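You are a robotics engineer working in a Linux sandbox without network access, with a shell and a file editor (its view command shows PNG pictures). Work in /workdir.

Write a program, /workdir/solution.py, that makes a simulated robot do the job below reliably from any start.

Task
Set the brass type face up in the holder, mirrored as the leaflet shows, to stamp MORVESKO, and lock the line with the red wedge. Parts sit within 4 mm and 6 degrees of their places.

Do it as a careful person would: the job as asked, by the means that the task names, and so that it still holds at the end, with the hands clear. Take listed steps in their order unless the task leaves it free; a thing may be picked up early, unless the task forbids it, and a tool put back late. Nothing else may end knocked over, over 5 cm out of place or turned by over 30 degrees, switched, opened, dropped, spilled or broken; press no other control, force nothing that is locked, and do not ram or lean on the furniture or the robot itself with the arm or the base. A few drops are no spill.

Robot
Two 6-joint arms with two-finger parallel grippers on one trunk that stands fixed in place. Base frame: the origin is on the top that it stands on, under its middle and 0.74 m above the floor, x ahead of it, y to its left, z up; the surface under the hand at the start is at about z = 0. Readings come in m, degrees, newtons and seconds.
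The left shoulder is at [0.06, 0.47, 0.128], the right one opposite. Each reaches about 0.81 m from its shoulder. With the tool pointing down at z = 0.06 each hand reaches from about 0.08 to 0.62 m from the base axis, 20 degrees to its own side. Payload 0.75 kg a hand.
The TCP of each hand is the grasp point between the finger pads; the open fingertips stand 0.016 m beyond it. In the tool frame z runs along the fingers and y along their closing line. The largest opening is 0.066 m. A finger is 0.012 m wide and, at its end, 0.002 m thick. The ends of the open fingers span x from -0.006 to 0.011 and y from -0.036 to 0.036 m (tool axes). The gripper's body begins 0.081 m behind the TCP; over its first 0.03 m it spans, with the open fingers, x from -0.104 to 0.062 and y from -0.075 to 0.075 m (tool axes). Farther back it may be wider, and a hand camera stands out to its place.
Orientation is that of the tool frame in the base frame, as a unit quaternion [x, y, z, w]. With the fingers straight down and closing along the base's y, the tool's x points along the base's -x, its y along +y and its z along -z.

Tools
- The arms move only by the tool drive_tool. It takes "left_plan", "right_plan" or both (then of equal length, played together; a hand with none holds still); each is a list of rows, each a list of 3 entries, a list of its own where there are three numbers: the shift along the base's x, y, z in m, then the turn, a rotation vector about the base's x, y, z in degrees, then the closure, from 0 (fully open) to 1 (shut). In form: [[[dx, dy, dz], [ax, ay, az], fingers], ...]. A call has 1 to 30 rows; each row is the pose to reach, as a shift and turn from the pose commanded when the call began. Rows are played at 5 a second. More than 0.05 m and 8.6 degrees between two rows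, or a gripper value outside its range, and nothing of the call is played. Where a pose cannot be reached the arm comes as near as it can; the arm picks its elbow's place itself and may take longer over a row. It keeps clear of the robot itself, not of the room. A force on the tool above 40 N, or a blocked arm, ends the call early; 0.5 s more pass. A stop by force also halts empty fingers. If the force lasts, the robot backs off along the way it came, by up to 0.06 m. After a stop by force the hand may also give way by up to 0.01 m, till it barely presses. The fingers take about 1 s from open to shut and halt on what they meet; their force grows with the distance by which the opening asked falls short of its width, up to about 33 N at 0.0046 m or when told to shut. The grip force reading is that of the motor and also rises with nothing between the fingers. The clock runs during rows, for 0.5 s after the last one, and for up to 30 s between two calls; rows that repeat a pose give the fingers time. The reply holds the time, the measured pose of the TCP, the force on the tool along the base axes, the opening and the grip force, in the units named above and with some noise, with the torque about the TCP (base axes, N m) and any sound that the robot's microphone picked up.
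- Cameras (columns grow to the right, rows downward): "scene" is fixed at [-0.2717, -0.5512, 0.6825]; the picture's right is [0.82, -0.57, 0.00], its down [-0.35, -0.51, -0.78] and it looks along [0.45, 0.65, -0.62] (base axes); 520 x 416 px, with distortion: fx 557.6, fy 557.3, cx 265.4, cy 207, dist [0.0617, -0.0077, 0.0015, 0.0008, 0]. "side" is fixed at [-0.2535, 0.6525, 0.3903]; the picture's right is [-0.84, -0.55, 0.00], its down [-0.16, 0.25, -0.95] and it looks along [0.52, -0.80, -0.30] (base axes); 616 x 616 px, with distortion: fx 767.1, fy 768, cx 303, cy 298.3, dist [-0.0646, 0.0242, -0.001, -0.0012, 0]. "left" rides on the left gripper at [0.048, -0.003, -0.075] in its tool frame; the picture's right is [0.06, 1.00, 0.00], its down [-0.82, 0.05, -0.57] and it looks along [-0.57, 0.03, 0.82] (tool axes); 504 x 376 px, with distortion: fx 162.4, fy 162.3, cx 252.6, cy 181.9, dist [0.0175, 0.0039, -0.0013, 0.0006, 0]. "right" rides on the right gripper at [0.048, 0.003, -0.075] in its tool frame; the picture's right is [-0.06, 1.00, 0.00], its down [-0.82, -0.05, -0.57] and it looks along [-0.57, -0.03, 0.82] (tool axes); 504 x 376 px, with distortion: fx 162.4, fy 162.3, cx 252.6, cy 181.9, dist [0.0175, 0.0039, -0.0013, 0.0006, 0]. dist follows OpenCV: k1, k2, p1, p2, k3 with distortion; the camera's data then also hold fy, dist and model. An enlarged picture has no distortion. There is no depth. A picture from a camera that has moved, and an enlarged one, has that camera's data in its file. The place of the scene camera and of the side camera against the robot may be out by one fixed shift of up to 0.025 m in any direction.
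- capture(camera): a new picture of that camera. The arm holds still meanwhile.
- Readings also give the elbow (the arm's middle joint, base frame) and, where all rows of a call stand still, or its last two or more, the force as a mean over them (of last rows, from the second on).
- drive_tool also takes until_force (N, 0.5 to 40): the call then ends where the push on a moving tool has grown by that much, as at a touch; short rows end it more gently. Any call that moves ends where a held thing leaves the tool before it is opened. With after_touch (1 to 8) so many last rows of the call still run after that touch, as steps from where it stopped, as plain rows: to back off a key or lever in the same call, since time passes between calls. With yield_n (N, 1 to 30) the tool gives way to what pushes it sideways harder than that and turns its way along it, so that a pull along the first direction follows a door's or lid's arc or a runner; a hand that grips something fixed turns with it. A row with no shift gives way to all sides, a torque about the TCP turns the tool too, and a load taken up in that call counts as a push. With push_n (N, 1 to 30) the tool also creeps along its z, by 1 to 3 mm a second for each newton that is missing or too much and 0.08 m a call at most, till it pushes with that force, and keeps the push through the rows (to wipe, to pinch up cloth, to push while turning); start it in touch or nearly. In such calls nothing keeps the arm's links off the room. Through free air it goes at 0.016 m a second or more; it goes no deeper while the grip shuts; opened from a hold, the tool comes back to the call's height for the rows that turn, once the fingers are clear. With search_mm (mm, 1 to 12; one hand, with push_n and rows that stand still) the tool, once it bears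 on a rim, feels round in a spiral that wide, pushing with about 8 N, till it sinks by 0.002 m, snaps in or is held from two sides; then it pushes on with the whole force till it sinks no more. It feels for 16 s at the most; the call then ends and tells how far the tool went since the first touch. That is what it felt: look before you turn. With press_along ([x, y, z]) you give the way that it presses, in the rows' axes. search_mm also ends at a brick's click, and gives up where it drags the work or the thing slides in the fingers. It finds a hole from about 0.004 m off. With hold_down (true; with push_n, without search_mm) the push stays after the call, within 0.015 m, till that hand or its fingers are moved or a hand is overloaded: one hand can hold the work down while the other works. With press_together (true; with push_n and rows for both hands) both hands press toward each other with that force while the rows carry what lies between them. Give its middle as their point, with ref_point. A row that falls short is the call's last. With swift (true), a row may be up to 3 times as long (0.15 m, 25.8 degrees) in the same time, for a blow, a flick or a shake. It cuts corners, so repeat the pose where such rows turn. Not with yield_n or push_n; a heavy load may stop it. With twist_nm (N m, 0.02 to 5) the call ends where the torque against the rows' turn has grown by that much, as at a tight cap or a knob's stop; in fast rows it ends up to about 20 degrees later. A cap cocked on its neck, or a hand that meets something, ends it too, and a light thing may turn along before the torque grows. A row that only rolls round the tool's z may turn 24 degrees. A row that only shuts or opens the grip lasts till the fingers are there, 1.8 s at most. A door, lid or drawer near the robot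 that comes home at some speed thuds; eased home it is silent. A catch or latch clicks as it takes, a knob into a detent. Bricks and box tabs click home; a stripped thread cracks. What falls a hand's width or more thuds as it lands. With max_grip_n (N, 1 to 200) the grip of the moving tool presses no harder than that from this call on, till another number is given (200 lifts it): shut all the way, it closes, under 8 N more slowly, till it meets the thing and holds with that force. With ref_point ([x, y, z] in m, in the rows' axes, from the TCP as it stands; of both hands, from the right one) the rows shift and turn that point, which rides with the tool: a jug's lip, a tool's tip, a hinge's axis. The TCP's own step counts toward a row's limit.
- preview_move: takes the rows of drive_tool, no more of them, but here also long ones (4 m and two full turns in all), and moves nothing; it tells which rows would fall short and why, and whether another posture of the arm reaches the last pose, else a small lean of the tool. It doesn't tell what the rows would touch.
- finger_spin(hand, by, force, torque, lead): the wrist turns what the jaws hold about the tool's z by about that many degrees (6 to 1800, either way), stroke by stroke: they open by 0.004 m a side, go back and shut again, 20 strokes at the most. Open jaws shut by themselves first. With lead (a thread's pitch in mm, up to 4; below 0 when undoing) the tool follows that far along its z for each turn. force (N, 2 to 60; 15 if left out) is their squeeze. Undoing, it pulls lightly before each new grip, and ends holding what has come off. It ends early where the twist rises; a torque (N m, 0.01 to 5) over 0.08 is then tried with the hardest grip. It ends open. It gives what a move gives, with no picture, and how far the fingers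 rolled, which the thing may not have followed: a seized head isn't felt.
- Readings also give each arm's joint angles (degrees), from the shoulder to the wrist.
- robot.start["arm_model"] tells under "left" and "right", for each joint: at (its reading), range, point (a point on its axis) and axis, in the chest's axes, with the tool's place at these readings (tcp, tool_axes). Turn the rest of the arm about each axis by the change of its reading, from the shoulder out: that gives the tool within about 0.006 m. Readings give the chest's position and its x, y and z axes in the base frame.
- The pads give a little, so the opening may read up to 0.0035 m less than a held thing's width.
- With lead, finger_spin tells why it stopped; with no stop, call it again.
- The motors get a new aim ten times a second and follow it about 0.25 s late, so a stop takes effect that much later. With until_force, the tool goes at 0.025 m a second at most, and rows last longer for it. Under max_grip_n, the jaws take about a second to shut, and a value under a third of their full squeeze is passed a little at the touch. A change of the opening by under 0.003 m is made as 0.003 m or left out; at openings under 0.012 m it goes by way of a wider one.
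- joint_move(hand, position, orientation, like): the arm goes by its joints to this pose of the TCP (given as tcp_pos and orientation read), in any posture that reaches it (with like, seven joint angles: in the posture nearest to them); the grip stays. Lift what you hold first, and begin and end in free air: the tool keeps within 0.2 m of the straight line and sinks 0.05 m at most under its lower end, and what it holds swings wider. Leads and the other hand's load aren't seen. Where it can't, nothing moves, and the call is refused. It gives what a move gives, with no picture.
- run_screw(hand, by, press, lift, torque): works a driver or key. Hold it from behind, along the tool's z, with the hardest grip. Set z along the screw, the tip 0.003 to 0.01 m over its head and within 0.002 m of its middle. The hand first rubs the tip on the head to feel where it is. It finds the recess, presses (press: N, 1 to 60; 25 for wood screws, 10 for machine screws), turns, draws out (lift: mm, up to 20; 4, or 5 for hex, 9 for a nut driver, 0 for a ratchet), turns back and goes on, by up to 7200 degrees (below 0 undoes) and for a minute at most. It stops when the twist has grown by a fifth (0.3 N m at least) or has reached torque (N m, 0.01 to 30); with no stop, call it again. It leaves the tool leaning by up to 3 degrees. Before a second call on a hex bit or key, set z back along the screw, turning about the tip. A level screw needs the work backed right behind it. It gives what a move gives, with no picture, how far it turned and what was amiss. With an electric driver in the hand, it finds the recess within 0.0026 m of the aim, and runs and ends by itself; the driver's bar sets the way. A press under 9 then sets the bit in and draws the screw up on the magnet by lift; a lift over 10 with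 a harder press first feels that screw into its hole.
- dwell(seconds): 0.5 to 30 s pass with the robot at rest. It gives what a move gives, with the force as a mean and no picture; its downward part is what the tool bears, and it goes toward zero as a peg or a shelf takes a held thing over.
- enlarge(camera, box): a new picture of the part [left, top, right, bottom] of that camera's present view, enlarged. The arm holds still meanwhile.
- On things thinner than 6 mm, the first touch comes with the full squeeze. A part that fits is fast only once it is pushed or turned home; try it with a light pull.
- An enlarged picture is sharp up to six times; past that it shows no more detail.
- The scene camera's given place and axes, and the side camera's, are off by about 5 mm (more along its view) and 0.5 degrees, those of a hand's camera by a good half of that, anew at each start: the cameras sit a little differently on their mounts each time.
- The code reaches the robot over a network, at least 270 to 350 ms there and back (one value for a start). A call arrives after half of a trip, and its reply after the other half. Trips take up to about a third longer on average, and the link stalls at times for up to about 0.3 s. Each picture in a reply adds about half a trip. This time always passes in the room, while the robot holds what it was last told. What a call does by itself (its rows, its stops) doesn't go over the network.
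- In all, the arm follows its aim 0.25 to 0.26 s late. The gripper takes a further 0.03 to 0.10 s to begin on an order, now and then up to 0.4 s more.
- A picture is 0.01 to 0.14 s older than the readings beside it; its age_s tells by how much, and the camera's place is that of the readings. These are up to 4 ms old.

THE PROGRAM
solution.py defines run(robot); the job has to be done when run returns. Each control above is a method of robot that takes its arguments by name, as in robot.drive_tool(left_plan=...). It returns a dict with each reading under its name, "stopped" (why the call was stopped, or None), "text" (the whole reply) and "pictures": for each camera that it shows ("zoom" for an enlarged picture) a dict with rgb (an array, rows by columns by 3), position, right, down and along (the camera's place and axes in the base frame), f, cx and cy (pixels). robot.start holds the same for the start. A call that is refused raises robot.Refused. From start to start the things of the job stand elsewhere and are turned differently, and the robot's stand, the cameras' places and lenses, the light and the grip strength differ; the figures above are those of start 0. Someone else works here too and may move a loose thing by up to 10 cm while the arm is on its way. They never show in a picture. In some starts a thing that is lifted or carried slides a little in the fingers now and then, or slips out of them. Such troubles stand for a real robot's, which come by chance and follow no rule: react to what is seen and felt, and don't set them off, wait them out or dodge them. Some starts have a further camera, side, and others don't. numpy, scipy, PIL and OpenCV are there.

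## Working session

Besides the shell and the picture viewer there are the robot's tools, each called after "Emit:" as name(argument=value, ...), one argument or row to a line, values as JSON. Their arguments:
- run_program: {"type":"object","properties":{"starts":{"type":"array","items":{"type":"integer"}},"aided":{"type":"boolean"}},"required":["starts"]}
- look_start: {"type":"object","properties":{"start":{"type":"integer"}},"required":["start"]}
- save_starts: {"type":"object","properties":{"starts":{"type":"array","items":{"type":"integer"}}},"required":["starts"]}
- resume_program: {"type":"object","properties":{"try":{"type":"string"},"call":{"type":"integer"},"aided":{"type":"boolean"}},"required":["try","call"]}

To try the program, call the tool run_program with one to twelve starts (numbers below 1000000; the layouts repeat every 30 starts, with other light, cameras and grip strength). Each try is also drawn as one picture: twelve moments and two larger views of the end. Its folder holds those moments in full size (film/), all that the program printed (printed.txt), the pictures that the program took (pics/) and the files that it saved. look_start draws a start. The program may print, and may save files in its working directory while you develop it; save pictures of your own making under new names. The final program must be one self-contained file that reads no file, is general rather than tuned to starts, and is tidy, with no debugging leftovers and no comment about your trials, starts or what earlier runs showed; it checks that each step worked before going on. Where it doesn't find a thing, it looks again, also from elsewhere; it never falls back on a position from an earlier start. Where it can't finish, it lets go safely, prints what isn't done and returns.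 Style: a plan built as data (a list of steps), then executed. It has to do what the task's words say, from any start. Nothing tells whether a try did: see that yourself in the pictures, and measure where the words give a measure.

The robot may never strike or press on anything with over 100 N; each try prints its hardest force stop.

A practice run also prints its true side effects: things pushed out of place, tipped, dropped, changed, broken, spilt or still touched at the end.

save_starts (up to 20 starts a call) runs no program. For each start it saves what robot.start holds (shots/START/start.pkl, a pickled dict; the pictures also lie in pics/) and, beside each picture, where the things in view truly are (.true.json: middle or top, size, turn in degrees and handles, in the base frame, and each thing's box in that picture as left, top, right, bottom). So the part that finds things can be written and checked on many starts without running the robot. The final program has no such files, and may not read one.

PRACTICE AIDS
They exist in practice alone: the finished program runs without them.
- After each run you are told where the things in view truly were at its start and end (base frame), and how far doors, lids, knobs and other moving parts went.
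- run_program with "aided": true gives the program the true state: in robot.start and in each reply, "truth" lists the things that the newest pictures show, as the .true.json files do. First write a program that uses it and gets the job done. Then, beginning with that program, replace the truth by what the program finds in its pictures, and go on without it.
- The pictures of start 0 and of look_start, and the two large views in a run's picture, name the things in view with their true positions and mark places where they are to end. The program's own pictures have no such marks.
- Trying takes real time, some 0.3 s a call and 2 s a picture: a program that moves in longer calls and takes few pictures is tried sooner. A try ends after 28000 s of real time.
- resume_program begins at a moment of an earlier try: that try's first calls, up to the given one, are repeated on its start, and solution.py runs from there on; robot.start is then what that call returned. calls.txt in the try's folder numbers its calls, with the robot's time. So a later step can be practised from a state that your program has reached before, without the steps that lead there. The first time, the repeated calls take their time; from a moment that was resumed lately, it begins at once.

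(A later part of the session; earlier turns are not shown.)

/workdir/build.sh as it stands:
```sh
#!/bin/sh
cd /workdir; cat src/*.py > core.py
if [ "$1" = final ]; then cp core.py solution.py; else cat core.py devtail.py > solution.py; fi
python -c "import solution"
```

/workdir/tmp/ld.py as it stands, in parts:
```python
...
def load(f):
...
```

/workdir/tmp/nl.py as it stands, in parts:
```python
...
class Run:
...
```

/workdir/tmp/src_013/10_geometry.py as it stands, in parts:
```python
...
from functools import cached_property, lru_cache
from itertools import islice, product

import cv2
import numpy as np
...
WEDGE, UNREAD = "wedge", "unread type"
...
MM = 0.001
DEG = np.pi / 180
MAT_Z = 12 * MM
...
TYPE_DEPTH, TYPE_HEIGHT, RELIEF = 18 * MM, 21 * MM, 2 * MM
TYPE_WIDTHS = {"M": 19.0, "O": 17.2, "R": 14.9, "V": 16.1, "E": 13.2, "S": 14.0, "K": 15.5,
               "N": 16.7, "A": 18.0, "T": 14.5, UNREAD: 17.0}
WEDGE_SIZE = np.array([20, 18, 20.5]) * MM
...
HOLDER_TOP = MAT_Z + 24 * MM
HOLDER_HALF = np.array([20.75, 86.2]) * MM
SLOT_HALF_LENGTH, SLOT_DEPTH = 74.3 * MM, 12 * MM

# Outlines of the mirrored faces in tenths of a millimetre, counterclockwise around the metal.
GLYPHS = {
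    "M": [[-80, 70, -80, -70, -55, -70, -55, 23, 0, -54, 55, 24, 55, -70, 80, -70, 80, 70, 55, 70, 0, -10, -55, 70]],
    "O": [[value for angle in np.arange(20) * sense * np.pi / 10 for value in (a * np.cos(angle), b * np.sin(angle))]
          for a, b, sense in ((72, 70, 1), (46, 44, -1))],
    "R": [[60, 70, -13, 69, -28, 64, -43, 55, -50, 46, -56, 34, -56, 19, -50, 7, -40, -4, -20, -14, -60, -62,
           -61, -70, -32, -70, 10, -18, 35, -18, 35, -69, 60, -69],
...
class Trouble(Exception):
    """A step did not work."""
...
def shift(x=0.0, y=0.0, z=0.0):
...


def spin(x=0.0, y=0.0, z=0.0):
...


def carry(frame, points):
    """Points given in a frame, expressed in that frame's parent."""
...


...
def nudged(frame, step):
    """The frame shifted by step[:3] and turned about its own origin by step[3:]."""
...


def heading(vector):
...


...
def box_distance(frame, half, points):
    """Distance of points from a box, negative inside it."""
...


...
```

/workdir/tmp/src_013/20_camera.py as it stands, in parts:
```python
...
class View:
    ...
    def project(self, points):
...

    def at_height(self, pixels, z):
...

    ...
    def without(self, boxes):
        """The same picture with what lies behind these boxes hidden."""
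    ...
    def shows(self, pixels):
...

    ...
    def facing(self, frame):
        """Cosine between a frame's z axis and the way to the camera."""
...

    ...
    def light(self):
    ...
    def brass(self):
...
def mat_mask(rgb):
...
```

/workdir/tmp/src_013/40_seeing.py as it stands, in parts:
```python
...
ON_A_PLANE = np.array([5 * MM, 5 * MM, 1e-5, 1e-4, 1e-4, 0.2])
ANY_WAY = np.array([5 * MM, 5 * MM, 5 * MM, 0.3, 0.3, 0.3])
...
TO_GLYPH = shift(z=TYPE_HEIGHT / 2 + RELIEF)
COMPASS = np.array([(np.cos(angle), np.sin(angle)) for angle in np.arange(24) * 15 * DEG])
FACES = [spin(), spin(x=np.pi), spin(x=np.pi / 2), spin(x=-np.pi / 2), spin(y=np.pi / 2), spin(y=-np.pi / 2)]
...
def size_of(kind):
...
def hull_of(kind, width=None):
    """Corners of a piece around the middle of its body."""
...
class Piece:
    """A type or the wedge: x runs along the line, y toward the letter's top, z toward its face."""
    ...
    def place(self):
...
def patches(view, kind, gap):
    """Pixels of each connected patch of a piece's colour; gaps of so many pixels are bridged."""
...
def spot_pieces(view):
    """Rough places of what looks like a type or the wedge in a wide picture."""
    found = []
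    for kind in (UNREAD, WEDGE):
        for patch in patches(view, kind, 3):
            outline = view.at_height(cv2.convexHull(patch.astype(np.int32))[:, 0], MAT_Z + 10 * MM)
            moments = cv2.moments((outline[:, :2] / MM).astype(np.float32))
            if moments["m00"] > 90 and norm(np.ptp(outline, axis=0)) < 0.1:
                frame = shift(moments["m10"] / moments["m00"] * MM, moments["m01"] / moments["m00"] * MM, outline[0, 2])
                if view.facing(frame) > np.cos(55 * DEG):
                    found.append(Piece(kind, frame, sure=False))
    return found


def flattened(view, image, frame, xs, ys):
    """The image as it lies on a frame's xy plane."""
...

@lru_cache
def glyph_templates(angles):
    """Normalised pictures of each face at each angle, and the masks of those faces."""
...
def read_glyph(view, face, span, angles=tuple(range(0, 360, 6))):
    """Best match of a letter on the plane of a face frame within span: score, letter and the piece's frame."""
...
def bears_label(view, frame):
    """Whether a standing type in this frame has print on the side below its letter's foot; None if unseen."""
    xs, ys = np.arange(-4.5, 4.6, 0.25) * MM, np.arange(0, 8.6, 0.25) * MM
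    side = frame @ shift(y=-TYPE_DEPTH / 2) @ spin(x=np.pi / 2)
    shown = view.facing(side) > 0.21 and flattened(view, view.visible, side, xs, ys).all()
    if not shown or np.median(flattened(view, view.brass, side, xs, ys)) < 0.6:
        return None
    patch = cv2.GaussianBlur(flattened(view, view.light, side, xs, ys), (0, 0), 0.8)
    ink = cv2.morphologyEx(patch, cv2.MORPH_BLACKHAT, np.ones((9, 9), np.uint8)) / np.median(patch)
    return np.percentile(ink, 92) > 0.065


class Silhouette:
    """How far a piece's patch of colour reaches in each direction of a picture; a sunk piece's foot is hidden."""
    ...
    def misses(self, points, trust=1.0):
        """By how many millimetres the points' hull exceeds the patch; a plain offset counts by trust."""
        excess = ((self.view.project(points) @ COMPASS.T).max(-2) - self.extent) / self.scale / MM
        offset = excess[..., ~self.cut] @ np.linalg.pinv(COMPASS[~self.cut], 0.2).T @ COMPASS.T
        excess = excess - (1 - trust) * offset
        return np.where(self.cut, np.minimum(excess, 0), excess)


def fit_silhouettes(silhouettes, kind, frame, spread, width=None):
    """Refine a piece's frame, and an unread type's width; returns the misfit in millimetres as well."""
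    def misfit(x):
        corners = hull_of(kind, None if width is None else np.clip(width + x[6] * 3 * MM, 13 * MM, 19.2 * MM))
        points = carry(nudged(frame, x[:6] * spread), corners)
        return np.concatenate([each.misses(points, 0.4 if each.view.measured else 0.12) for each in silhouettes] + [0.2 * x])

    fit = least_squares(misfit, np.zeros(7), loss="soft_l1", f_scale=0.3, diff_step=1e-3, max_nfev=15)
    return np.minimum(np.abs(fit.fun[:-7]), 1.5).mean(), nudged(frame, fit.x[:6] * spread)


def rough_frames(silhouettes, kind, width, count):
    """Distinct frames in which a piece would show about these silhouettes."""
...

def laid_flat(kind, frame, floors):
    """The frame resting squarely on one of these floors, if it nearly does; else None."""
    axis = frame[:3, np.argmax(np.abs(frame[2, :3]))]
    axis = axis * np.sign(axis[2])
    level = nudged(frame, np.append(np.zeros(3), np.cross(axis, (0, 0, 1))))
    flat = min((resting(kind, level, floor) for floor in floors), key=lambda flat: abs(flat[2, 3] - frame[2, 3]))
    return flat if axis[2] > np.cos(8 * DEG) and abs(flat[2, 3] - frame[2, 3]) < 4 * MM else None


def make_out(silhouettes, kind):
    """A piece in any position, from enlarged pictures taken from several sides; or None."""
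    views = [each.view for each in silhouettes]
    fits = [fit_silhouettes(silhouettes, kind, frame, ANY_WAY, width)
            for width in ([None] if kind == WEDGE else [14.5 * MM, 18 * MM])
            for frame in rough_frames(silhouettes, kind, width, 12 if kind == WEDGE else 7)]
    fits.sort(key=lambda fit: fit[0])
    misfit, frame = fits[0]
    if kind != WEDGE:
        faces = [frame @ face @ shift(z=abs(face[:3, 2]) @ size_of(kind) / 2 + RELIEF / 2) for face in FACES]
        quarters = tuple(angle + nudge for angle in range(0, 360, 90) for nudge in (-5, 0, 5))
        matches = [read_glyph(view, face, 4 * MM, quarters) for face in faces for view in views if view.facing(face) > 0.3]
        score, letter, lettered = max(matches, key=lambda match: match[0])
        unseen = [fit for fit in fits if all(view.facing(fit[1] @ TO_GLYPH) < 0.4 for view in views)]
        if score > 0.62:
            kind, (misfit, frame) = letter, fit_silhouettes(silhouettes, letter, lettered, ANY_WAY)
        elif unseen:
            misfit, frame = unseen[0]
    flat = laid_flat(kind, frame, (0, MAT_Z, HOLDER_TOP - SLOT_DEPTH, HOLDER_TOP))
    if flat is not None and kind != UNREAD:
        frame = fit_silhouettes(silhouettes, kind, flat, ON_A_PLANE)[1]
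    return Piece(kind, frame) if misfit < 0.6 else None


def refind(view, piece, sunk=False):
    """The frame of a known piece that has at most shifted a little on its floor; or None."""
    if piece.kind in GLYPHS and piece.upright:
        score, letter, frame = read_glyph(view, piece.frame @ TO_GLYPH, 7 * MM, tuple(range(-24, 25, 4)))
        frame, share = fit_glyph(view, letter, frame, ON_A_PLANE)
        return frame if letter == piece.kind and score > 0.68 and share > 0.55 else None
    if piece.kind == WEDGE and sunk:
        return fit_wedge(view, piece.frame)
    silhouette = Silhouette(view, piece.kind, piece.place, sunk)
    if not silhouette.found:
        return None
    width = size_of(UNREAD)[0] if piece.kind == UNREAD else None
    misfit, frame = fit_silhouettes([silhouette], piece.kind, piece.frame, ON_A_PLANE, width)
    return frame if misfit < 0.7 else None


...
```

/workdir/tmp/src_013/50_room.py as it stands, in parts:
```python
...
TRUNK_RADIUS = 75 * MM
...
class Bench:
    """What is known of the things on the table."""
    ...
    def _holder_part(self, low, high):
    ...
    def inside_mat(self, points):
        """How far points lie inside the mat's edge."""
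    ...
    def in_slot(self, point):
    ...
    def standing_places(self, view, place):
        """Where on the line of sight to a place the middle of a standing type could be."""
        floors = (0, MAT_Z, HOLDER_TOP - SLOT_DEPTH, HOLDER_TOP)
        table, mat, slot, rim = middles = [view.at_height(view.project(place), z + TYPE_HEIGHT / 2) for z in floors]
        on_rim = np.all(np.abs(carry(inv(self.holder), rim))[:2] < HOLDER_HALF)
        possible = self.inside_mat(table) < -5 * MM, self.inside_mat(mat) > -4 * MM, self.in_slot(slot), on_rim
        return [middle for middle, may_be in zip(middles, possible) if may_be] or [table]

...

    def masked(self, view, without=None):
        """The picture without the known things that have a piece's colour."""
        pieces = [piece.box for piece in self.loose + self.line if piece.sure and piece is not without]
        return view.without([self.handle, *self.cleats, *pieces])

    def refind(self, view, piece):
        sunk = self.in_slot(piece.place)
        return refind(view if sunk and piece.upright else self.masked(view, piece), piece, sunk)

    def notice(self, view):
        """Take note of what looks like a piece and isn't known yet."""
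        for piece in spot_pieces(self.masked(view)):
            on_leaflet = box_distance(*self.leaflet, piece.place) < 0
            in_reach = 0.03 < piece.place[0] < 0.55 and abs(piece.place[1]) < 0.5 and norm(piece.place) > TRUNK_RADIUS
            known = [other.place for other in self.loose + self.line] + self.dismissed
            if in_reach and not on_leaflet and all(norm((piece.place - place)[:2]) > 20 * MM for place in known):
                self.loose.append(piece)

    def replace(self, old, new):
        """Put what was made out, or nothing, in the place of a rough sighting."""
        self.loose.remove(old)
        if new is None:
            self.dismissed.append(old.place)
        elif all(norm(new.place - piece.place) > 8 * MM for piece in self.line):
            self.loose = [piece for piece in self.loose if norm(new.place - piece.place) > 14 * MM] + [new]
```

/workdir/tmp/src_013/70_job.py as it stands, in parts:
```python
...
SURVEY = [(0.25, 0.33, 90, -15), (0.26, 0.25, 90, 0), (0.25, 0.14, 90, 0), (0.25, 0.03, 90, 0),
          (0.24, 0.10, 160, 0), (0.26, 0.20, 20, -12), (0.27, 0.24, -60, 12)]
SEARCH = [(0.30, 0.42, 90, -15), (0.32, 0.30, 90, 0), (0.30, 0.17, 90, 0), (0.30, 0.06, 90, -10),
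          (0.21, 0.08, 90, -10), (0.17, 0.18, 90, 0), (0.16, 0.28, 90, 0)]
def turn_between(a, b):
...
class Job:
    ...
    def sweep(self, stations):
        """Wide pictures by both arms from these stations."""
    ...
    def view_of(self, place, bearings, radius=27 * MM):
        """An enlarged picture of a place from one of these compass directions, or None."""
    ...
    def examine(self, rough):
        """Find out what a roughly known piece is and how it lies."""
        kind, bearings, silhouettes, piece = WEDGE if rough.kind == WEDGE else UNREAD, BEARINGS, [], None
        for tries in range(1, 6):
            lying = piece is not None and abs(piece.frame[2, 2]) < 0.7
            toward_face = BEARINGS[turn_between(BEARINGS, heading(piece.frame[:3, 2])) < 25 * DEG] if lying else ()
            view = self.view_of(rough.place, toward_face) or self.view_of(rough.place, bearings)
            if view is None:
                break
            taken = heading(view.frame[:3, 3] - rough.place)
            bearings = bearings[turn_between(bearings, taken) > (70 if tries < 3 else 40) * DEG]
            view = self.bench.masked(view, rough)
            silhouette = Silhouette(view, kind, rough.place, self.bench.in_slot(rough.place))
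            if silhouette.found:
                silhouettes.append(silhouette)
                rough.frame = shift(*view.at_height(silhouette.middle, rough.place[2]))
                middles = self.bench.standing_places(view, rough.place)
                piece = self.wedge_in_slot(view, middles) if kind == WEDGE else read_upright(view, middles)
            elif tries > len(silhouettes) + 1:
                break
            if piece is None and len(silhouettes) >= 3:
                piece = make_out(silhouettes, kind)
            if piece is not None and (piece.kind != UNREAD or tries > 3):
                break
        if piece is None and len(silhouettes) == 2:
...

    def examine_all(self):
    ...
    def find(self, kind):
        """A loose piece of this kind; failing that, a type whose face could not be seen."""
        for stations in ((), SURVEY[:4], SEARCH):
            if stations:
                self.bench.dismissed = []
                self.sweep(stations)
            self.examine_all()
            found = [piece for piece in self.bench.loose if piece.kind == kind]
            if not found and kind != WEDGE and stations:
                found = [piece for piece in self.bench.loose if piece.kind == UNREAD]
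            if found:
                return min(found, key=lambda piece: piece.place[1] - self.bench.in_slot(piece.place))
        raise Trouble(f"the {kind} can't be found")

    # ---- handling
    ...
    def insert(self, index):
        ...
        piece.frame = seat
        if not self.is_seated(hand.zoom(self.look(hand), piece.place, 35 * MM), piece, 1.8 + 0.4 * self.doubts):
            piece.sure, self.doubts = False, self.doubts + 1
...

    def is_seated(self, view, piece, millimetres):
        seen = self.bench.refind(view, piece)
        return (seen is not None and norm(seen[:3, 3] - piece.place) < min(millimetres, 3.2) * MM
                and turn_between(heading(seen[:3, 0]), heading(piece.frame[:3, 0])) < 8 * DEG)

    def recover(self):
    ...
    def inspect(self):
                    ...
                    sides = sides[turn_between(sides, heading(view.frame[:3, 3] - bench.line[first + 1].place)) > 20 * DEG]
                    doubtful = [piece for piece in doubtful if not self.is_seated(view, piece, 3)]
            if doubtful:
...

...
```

```bash
cd /workdir && python - <<'EOF'
def sub(p,a,b):
    s=open(p).read(); assert s.count(a)==1,(p,a,s.count(a)); open(p,'w').write(s.replace(a,b))
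p='src/40_seeing.py'
sub(p,'''    found = []
    for kind in (UNREAD, WEDGE):
        for patch in patches(view, kind, 3):
            outline =''','''    found, mat = [], view.light[mat_mask(view.rgb)]
    least_light = 0.88 * np.median(mat) if mat.size > 0.05 * view.light.size else 0
    for kind in (UNREAD, WEDGE):
        for patch in patches(view, kind, 3):
            cells = tuple(patch.T[::-1])
            shiny = np.percentile(view.brass[cells], 80) > 0.8 and np.percentile(view.light[cells], 90) > least_light
            if kind == UNREAD and not shiny:
                continue
            outline =''')
sub(p,'''        """By how many millimetres the points' hull exceeds the patch; a plain offset counts by trust."""
        excess = ((self.view.project(points) @ COMPASS.T).max(-2) - self.extent) / self.scale / MM
''','''        """By how many millimetres the points' hull visibly exceeds the patch; a plain offset counts by trust."""
        pixels = self.view.project(points)
        beyond = (pixels @ COMPASS.T - self.extent) / self.scale / MM
        excess = np.minimum(beyond.max(-2), np.where(self.view.shows(pixels)[..., None], beyond, 0).max(-2).clip(0))
''')
sub(p,'''def fit_silhouettes(silhouettes, kind, frame, spread, width=None):
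    """Refine a piece's frame, and an unread type's width; returns the misfit in millimetres as well."""
    def misfit(x):
        corners = hull_of(kind, None if width is None else np.clip(width + x[6] * 3 * MM, 13 * MM, 19.2 * MM))
        points = carry(nudged(frame, x[:6] * spread), corners)
        return np.concatenate([each.misses(points, 0.4 if each.view.measured else 0.12) for each in silhouettes] + [0.2 * x])

    fit = least_squares(misfit, np.zeros(7), loss="soft_l1", f_scale=0.3, diff_step=1e-3, max_nfev=15)
    return np.minimum(np.abs(fit.fun[:-7]), 1.5).mean(), nudged(frame, fit.x[:6] * spread)
''','''class Fit(NamedTuple):
    """A piece's frame and width, and by how many millimetres it misses its silhouettes."""
    misfit: float
    frame: np.ndarray
    width: float


def fit_silhouettes(silhouettes, kind, frame, spread):
    """Refine a piece's frame, and an unread type's width."""
    def width(x):
        return np.clip(size_of(kind)[0] + x[6] * 3 * MM, 13 * MM, 19.2 * MM) if kind == UNREAD else None

    def misfit(x):
        points = carry(nudged(frame, x[:6] * spread), hull_of(kind, width(x)))
        misses = [each.misses(points, 0.4 if each.view.measured else 0.12) for each in silhouettes]
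        return np.concatenate([*misses, 0.2 * x])

    fit = least_squares(misfit, np.zeros(7), loss="soft_l1", f_scale=0.3, diff_step=1e-3, max_nfev=15)
    return Fit(np.minimum(np.abs(fit.fun[:-7]), 1.5).mean(), nudged(frame, fit.x[:6] * spread), width(fit.x))
''')
s=open(p).read()
a=s.index('def make_out'); b=s.index('def refind')
s=s[:a]+'''def markedness(views, face, ys):
    """From 0 for bare brass to 1 for print or relief on a strip of a face; None if that is unseen."""
    xs, levels = np.arange(-4, 4.1, 0.4) * MM, []
    for view in views:
        if view.facing(face) > 0.3 and flattened(view, view.visible, face, xs, ys).all():
            patch = cv2.GaussianBlur(flattened(view, view.light, face, xs, ys), (0, 0), 0.7)
            contrast = cv2.morphologyEx(patch, cv2.MORPH_GRADIENT, np.ones((3, 3), np.uint8)) / np.median(patch)
            levels.append(np.percentile(contrast, 92))
    return np.clip((np.median(levels) - 0.04) / 0.08, 0, 1) if levels else None


def wrong_faces(views, fit):
    """How many parts of a type don't look as they should: only its face and its label are marked."""
    half, ys = np.array([fit.width, TYPE_DEPTH, TYPE_HEIGHT]) / 2, np.arange(-3.6, 3.7, 0.4) * MM
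    parts = [(shift(z=half[2] + RELIEF / 2), 1), (spin(x=np.pi) @ shift(z=half[2]), 0)]
    for k, z in product(range(4), (4.5 * MM, -4.5 * MM)):
        parts.append((spin(z=k * np.pi / 2) @ shift(0, -half[1 - k % 2], z) @ spin(x=np.pi / 2), k == 0 and z > 0))
    levels = [(markedness(views, fit.frame @ part, ys), marked) for part, marked in parts]
    return sum(abs(level - marked) for level, marked in levels if level is not None)


def make_out(silhouettes, kind):
    """A piece in any position, from enlarged pictures taken from several sides; or None."""
    views = [each.view for each in silhouettes]
    fits = [fit_silhouettes(silhouettes, kind, frame, ANY_WAY)
            for width in ([None] if kind == WEDGE else [14.5 * MM, 18 * MM])
            for frame in rough_frames(silhouettes, kind, width, 12 if kind == WEDGE else 4)]
    fit = min(fits, key=lambda fit: fit.misfit)
    if kind != WEDGE:
        fits = [fit_silhouettes(silhouettes, kind, fit.frame @ face @ spin(z=angle), ANY_WAY)
                for face, angle in product(FACES, (0, np.pi / 2))]
        fits += [fit._replace(frame=fit.frame @ spin(z=np.pi)) for fit in fits]
        fit = min(fits, key=lambda fit: 3 * fit.misfit + wrong_faces(views, fit))
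        if wrong_faces(views, fit) > 2.5:
            return None
        face = fit.frame @ TO_GLYPH
        quarters = tuple(angle + nudge for angle in range(0, 360, 90) for nudge in (-5, 0, 5))
        matches = [read_glyph(view, face, 4 * MM, quarters) for view in views if view.facing(face) > 0.3]
        score, letter, frame = max(matches, key=lambda match: match[0], default=(0, None, None))
        if score > 0.62:
            kind, fit = letter, fit_silhouettes(silhouettes, letter, frame, ANY_WAY)
    frame, flat = fit.frame, laid_flat(kind, fit.frame, FLOORS)
    if flat is not None and kind != UNREAD:
        frame = fit_silhouettes(silhouettes, kind, flat, ON_A_PLANE).frame
    return Piece(kind, frame) if fit.misfit < 0.6 and 0 < frame[2, 3] < HOLDER_TOP + 25 * MM else None


'''+s[b:]
open(p,'w').write(s)
sub(p,'''    width = size_of(UNREAD)[0] if piece.kind == UNREAD else None
    misfit, frame = fit_silhouettes([silhouette], piece.kind, piece.frame, ON_A_PLANE, width)
    return frame if misfit < 0.7 else None''','''    fit = fit_silhouettes([silhouette], piece.kind, piece.frame, ON_A_PLANE)
    return fit.frame if fit.misfit < 0.7 else None''')
sub(p,'''def laid_flat(kind, frame, floors):
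    """The frame resting squarely on one of these floors, if it nearly does; else None."""''','''def laid_flat(kind, frame):
    """The frame resting squarely on a floor, if it nearly does; else None."""''')
sub(p,"for floor in floors), key","for floor in FLOORS), key")
sub(p,"laid_flat(kind, fit.frame, FLOORS)","laid_flat(kind, fit.frame)")
p='src/10_geometry.py'
sub(p,"from itertools import islice, product\n","from itertools import islice, product\nfrom typing import NamedTuple\n")
sub(p,"SLOT_HALF_LENGTH, SLOT_DEPTH = 74.3 * MM, 12 * MM\n","SLOT_HALF_LENGTH, SLOT_DEPTH = 74.3 * MM, 12 * MM\nFLOORS = (0, MAT_Z, HOLDER_TOP - SLOT_DEPTH, HOLDER_TOP)\n")
sub(p,"UNREAD: 17.0}","UNREAD: 16.5}")

p='src/50_room.py'
sub(p,'''        floors = (0, MAT_Z, HOLDER_TOP - SLOT_DEPTH, HOLDER_TOP)
''','')
sub(p,"for z in floors]","for z in FLOORS]")
s=open(p).read()
a=s.index('    def masked')
s=s[:a]+'''    def masked(self, view, without=None):
        """The picture without the known things that have a piece's colour or may mirror one."""
        pieces = [piece.box for piece in self.loose + self.line if piece.sure and piece is not without]
        (a, b), (x, y, _) = HOLDER_HALF / MM, carry(inv(self.holder), view.frame[:3, 3]) / MM
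        mirrors = [self._holder_part((side * a, -b, -24), (side * a, b, -1)) for side in (1, -1) if side * x > a]
        mirrors += [self._holder_part((-a, side * b, -24), (a, side * b, -1)) for side in (1, -1) if side * y > b]
        return view.without([self.handle, *self.cleats, *mirrors, *pieces])

    def refind(self, view, piece):
        sunk = self.in_slot(piece.place)
        by_its_top = piece.upright and (sunk or piece.kind in GLYPHS)
        return refind(view if by_its_top else self.masked(view, piece), piece, sunk)

    def neighbours(self, piece):
        """The standing types near a piece, which it may have pushed."""
        return [other for other in self.loose if other is not piece and other.sure and other.upright
                and other.kind in GLYPHS and norm(other.place - piece.place) < 34 * MM]

    def notice(self, view):
        """Take note of what looks like a piece and isn't known yet."""
        for piece in spot_pieces(self.masked(view)):
            pixel = view.project(piece.place)
            if self.inside_mat(piece.place) < 0:
                piece.frame = shift(*view.at_height(pixel, 10 * MM))
            on_leaflet = box_distance(*self.leaflet, view.at_height(pixel, 0)) < 8 * MM
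            in_reach = 0.03 < piece.place[0] < 0.55 and abs(piece.place[1]) < 0.5 and norm(piece.place) > TRUNK_RADIUS
            known = [(other.place, 13 * MM if other.sure else 20 * MM) for other in self.loose + self.line]
            known += [(place, 20 * MM) for place in self.dismissed]
            if in_reach and not on_leaflet and all(norm((piece.place - place)[:2]) > gap for place, gap in known):
                self.loose.append(piece)

    def replace(self, old, new):
        """Put what was made out, or nothing, in the place of a rough sighting."""
        self.loose.remove(old)
        known = new is not None and any(norm(new.place - piece.place) < 8 * MM for piece in self.loose + self.line if piece.sure)
        if new is None or known:
            self.dismissed.append(old.place)
        if new is not None and all(norm(new.place - piece.place) > 8 * MM for piece in self.line):
            self.loose = [piece for piece in self.loose if norm(new.place - piece.place) > (11 if piece.sure else 18) * MM]
            self.loose.append(new)

'''
open(p,'w').write(s)

p='src/70_job.py'
sub(p,'''            view = self.view_of(rough.place, toward_face) or self.view_of(rough.place, bearings)
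            if view is None:
                break
''','''            neighbours = self.bench.neighbours(rough)
            radius = (40 if neighbours else 27) * MM
            view = self.view_of(rough.place, toward_face, radius) or self.view_of(rough.place, bearings, radius)
            if view is None:
                break
            for other in neighbours:
                frame = refind(view, other)
                other.frame = other.frame if frame is None else frame
''')
sub(p,'''            view = self.bench.masked(view, rough)
            silhouette = Silhouette(view, kind,''','''            silhouette = Silhouette(self.bench.masked(view, rough), kind,''')
sub(p,'''        """A loose piece of this kind; failing that, a type whose face could not be seen."""
        for stations in ((), SURVEY[:4], SEARCH):
            if stations:
                self.bench.dismissed = []
                self.sweep(stations)
            self.examine_all()
            found = [piece for piece in self.bench.loose if piece.kind == kind]
            if not found and kind != WEDGE and stations:
                found = [piece for piece in self.bench.loose if piece.kind == UNREAD]
            if found:
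                return min(found, key=lambda piece: piece.place[1] - self.bench.in_slot(piece.place))
        raise Trouble(f"the {kind} can't be found")
''','''        """A loose piece of this kind; failing that, a fallen type whose face could not be read for sure."""
        for stations in ((), SURVEY[:4], SEARCH):
            if stations is SEARCH:
                self.bench.dismissed = []
            if stations:
                self.sweep(stations)
            self.examine_all()
            found = [piece for piece in self.bench.loose if piece.kind == kind]
            if found:
                return min(found, key=lambda piece: piece.place[1] - self.bench.in_slot(piece.place))
            fallen = [piece for piece in self.bench.loose if piece.kind == UNREAD
                      or stations is SEARCH and piece.kind in GLYPHS and not piece.upright]
            if fallen and stations and kind != WEDGE:
                return fallen[0]
        raise Trouble(f"the {kind} can't be found")
''')
sub(p,"piece, 1.8 + 0.4 * self.doubts):","piece, min(self.doubts / 3, 1)):")
sub(p,'''    def is_seated(self, view, piece, millimetres):
        seen = self.bench.refind(view, piece)
        return (seen is not None and norm(seen[:3, 3] - piece.place) < min(millimetres, 3.2) * MM
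                and turn_between(heading(seen[:3, 0]), heading(piece.frame[:3, 0])) < 8 * DEG)
''','''    def is_seated(self, view, piece, leniency):
        """Whether a piece shows in its seat; one that stands proud shows off to the side."""
        seen = self.bench.refind(view, piece)
        if seen is None:
            return False
        offset = inv(piece.frame) @ seen
        limits = (np.array([3.0, 1.8]) + leniency * np.array([1.5, 1.2])) * MM
        return np.all(np.abs(offset[:2, 3]) < limits) and abs(heading(offset[:3, 0])) < 8 * DEG
''')
sub(p,"self.is_seated(view, piece, 3)","self.is_seated(view, piece, 1)")
EOF
./build.sh; cd tmp; cat > t16.py <<'EOF'
from nl import *
import time
cases=pickle.load(open('lying.pkl','rb'))
runs={}
for name,t,ns in cases:
    if len(ns)<2: continue
    R=runs.get(name) or Run(name); runs={name:R}
    sil=[]; kind=WEDGE if 'wedge' in t['name'] else UNREAD
    b=Bench([]); b.mat=R.mat; b.leaflet=R.leaflet; 
    V=R.view(ns[0]); c=V.at_height(V.size/2,t['centre'][2])
    b.holder=V.holder; b.loose=[Piece(k,f,s) for k,f,s in V.pieces if s and norm(f[:3,3]-c)>0.012]; rough=Piece(kind,shift(*c),False)
    for n in ns[:4]:
        V=R.view(n)
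        for o in b.neighbours(rough):
            f=refind(V,o); o.frame=o.frame if f is None else f
        s=Silhouette(b.masked(V),kind,rough.place,False)
        if s.found: sil.append(s); rough.frame=shift(*V.at_height(s.middle,rough.place[2]))
    t0=time.time(); p=make_out(sil,kind) if len(sil)>1 else None
    print(name,ns[:4],len(sil),t['size'][0],t['centre'],p and (p.kind,p.place/MM,p.frame[:3,2],p.frame[:3,1]),'%.1f'%(time.time()-t0))
EOF
python t16.py | sed 's/array//g'
```

```text
012_start1 [71, 75] 2 0.019 [0.082, 0.105, 0.009] ('unread type', ([ 78.2 , 103.4 ,   9.54]), ([-0.97, -0.22,  0.  ]), ([ 0.  , -0.01, -1.  ])) 0.5
012_start1 [159, 164, 168, 171] 4 0.019 [0.25, 0.025, 0.021] ('M', ([246.13,  23.72,  21.  ]), ([-0.26, -0.97, -0.  ]), ([ 0.,  0., -1.])) 0.8
012_start4 [514, 518, 521] 3 0.02 [0.303, 0.027, 0.022] ('wedge', ([305.12,  33.57,  22.  ]), ([0.74, 0.67, 0.  ]), ([-0.67,  0.74,  0.  ])) 0.3
013_start1 [71, 75] 2 0.019 [0.082, 0.105, 0.009] ('unread type', ([ 76.73, 104.51,   9.42]), ([-0.97, -0.23, -0.  ]), ([ 0.  , -0.01, -1.  ])) 0.5
013_start10 [71, 74, 82] 3 0.019 [0.184, 0.113, 0.01] ('unread type', ([191.64, 117.03,  10.47]), ([-1.  ,  0.04,  0.01]), ([-0.04, -1.  , -0.01])) 0.6
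013_start10 [152, 156] 2 0.019 [0.184, 0.113, 0.01] ('unread type', ([191.77, 117.56,   9.98]), ([-1.  ,  0.06, -0.01]), ([-0.06, -1.  , -0.  ])) 0.4
013_start10 [256, 260, 264] 3 0.019 [0.275, 0.052, 0.022] ('M', ([280.92,  55.86,  21.5 ]), ([ 0.87,  0.5 , -0.  ]), ([-0.5 ,  0.87,  0.  ])) 0.7
013_start17 [73, 77, 82] 3 0.017 [0.18, 0.202, 0.009] ('O', ([185.03, 202.85,   8.6 ]), ([-1. ,  0.1,  0. ]), ([-0.1, -1. , -0. ])) 0.6
013_start17 [161, 166, 171, 174] 4 0.014 [0.177, -0.282, 0.007] ('S', ([ 182.64, -280.5 ,    7.  ]), ([-1.  ,  0.03,  0.  ]), ([-0.03, -1.  ,  0.  ])) 0.9
013_start17 [562, 565, 570, 574] 4 0.014 [0.179, -0.281, 0.007] ('S', ([ 183.41, -279.56,    7.  ]), ([-0.99, -0.14,  0.  ]), ([-0.14,  0.99, -0.  ])) 0.8
013_start17 [608, 612, 616] 3 0.014 [0.352, -0.047, 0.019] ('S', ([355.3, -44.8,  19. ]), ([ 0.87, -0.49, -0.  ]), ([0.49, 0.87, 0.  ])) 0.6
013_start17 [736, 740, 745, 750] 4 0.017 [0.351, 0.077, 0.021] ('O', ([354.79,  78.88,  20.6 ]), ([ 0.27, -0.96, -0.  ]), ([0.96, 0.27, 0.  ])) 0.7
013_start19 [114, 117, 121, 126] 4 0.014 [0.215, -0.39, 0.009] ('S', ([ 216.39, -388.04,    9.  ]), ([-0.13, -0.99,  0.  ]), ([-0., -0., -1.])) 0.9
013_start19 [417, 421, 425, 428] 4 0.014 [0.302, -0.097, 0.024] ('unread type', ([303.72, -96.78,  25.09]), ([-0., -0., -1.]), ([-0.7 ,  0.71,  0.  ])) 0.9
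013_start2 [141, 146, 150] 3 0.016 [0.13, -0.167, 0.009] ('unread type', ([ 124.86, -162.82,    9.33]), ([-0.98, -0.19, -0.  ]), ([-0.01,  0.02,  1.  ])) 0.6
013_start2 [328, 331, 337, 340] 4 0.016 [0.302, 0.027, 0.021] ('V', ([295.53,  29.59,  21.  ]), ([0.86, 0.51, 0.  ]), ([-0., -0.,  1.])) 0.8
013_start24 [117, 120, 124] 3 0.02 [0.133, -0.152, 0.009] ('wedge', ([ 134.03, -148.42,    9.  ]), ([-0.86,  0.52, -0.  ]), ([-0.,  0.,  1.])) 0.3
013_start24 [147, 151, 154, 158] 4 0.014 [0.127, -0.073, 0.007] ('unread type', ([128.76, -68.73,   7.7 ]), ([-1.  ,  0.02,  0.  ]), ([-0.02, -1.  ,  0.  ])) 0.8
013_start24 [481, 485, 488] 3 0.014 [0.302, -0.049, 0.019] ('S', ([302.82, -44.29,  19.  ]), ([-0.87, -0.5 ,  0.  ]), ([-0.5 ,  0.87, -0.  ])) 0.6
013_start24 [663, 666, 670] 3 0.02 [0.303, -0.047, 0.021] ('wedge', ([303.62, -43.53,  21.  ]), ([ 0.5 , -0.87,  0.  ]), ([0., 0., 1.])) 0.3
013_start30 [277, 281, 285, 288] 4 0.017 [0.325, -0.128, 0.021] ('O', ([ 325.35, -125.21,   20.6 ]), ([ 0.45, -0.89,  0.  ]), ([0.89, 0.45, 0.  ])) 0.8
013_start7 [99, 103, 106, 109] 4 0.019 [0.176, 0.169, 0.01] ('M', ([171.73, 176.28,   9.5 ]), ([-0.99,  0.13,  0.  ]), ([ 0.13,  0.99, -0.  ])) 0.8
013_start7 [158, 161, 165] 3 0.02 [0.192, -0.189, 0.009] ('wedge', ([ 186.77, -181.35,    9.  ]), ([-1.,  0.,  0.]), ([ 0., -0.,  1.])) 0.3
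013_start7 [213, 216, 219, 223] 4 0.019 [0.178, 0.2, 0.009] ('M', ([174.65, 207.22,   9.  ]), ([-0.99,  0.15,  0.  ]), ([-0., -0., -1.])) 0.8
013_start7 [266, 269, 275] 3 0.019 [0.352, 0.029, 0.021] ('M', ([347.22,  34.58,  21.  ]), ([-0.5 ,  0.86,  0.  ]), ([ 0.,  0., -1.])) 0.7
013_start7 [573, 577] 2 0.014 [0.287, -0.179, 0.021] ('T', ([ 282.43, -171.24,   21.  ]), ([-0.99,  0.14,  0.  ]), ([0., 0., 1.])) 0.5
013_start7 [608, 615, 618, 621] 4 0.014 [0.287, -0.179, 0.021] ('unread type', ([ 282.01, -171.77,   21.28]), ([-0.99,  0.13,  0.01]), ([0.01, 0.  , 1.  ])) 0.8
013_start7 [671, 678, 681, 684] 4 0.014 [0.287, -0.179, 0.021] ('unread type', ([ 282.03, -171.59,   21.15]), ([-0.99,  0.13,  0.01]), ([0.01, 0.01, 1.  ])) 0.8
013_start7 [702, 706, 711, 714] 4 0.014 [0.287, -0.179, 0.021] ('unread type', ([ 282.39, -171.29,   20.97]), ([-0.99,  0.13,  0.01]), ([0.01, 0.  , 1.  ])) 0.8
013_start7 [778, 786, 789, 792] 4 0.014 [0.287, -0.179, 0.021] ('unread type', ([ 281.92, -171.61,   21.36]), ([-0.99,  0.13,  0.01]), ([0.01, 0.01, 1.  ])) 0.8
013_start7 [865, 871, 874, 877] 4 0.014 [0.287, -0.179, 0.021] ('unread type', ([ 281.98, -171.64,   21.21]), ([-0.99,  0.13,  0.01]), ([0.01, 0.01, 1.  ])) 0.8
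013_start7 [927, 932, 937, 940] 4 0.014 [0.287, -0.179, 0.021] ('unread type', ([ 282.45, -171.52,   20.75]), ([-0.99,  0.13,  0.01]), ([ 0.01, -0.  ,  1.  ])) 0.8
013_start7 [1034, 1038] 2 0.014 [0.287, -0.179, 0.021] ('T', ([ 282.69, -171.3 ,   21.  ]), ([-0.99,  0.13,  0.  ]), ([0., 0., 1.])) 0.6
013_start7 [1099, 1104, 1107, 1110] 4 0.014 [0.287, -0.179, 0.021] ('unread type', ([ 282.42, -171.37,   20.58]), ([-0.99,  0.12,  0.01]), ([0.01, 0.  , 1.  ])) 0.9
013_start7 [1173, 1178, 1181, 1184] 4 0.014 [0.287, -0.179, 0.021] ('unread type', ([ 282.55, -171.35,   20.89]), ([-0.99,  0.13,  0.01]), ([0.01, 0.  , 1.  ])) 0.8
013_start8 [110, 114, 117] 3 0.017 [0.181, 0.115, 0.009] ('O', ([188.61, 126.81,   8.6 ]), ([-1., -0.,  0.]), ([-0.,  1., -0.])) 0.6
013_start8 [478, 482, 487] 3 0.017 [0.35, 0.077, 0.021] ('O', ([357.21,  88.32,  20.6 ]), ([-0.96, -0.27,  0.  ]), ([-0.27,  0.96,  0.  ])) 0.6
```

```bash
cd /workdir && python - <<'EOF'
def sub(p,a,b):
    s=open(p).read(); assert s.count(a)==1,(p,a,s.count(a)); open(p,'w').write(s.replace(a,b))
p='src/40_seeing.py'
sub(p,'''@lru_cache
def glyph_templates''','''def in_sight(view, face, xs, ys, least_facing=0.3):
    """Whether a part of a face is turned toward the camera and not hidden."""
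    return view.facing(face) > least_facing and flattened(view, view.visible, face, xs, ys).all()


@lru_cache
def glyph_templates''')
sub(p,'''    shown = view.facing(side) > 0.21 and flattened(view, view.visible, side, xs, ys).all()
    if not shown or np.median''','''    if not in_sight(view, side, xs, ys, 0.21) or np.median''')
sub(p,"        if view.facing(face) > 0.3 and flattened(view, view.visible, face, xs, ys).all():","        if in_sight(view, face, xs, ys):")
sub(p,"        face = fit.frame @ TO_GLYPH\n","        face, across = fit.frame @ TO_GLYPH, np.arange(-6, 7) * MM\n")
sub(p,"for view in views if view.facing(face) > 0.3]","for view in views if in_sight(view, face, across, across)]")
EOF
./build.sh; cd tmp; python t16.py | sed 's/array//g' | cut -c1-75 | grep start7
```

```text
013_start7 [99, 103, 106, 109] 4 0.019 [0.176, 0.169, 0.01] ('M', ([171.73,
013_start7 [158, 161, 165] 3 0.02 [0.192, -0.189, 0.009] ('wedge', ([ 186.7
013_start7 [213, 216, 219, 223] 4 0.019 [0.178, 0.2, 0.009] ('M', ([174.65,
013_start7 [266, 269, 275] 3 0.019 [0.352, 0.029, 0.021] ('M', ([347.22,  3
013_start7 [573, 577] 2 0.014 [0.287, -0.179, 0.021] ('unread type', ([ 282
013_start7 [608, 615, 618, 621] 4 0.014 [0.287, -0.179, 0.021] ('unread typ
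013_start7 [671, 678, 681, 684] 4 0.014 [0.287, -0.179, 0.021] ('unread typ
013_start7 [702, 706, 711, 714] 4 0.014 [0.287, -0.179, 0.021] ('unread typ
013_start7 [778, 786, 789, 792] 4 0.014 [0.287, -0.179, 0.021] ('unread typ
013_start7 [865, 871, 874, 877] 4 0.014 [0.287, -0.179, 0.021] ('unread typ
013_start7 [927, 932, 937, 940] 4 0.014 [0.287, -0.179, 0.021] ('unread typ
013_start7 [1034, 1038] 2 0.014 [0.287, -0.179, 0.021] ('unread type', ([ 2
013_start7 [1099, 1104, 1107, 1110] 4 0.014 [0.287, -0.179, 0.021] ('unread
013_start7 [1173, 1178, 1181, 1184] 4 0.014 [0.287, -0.179, 0.021] ('unread
```

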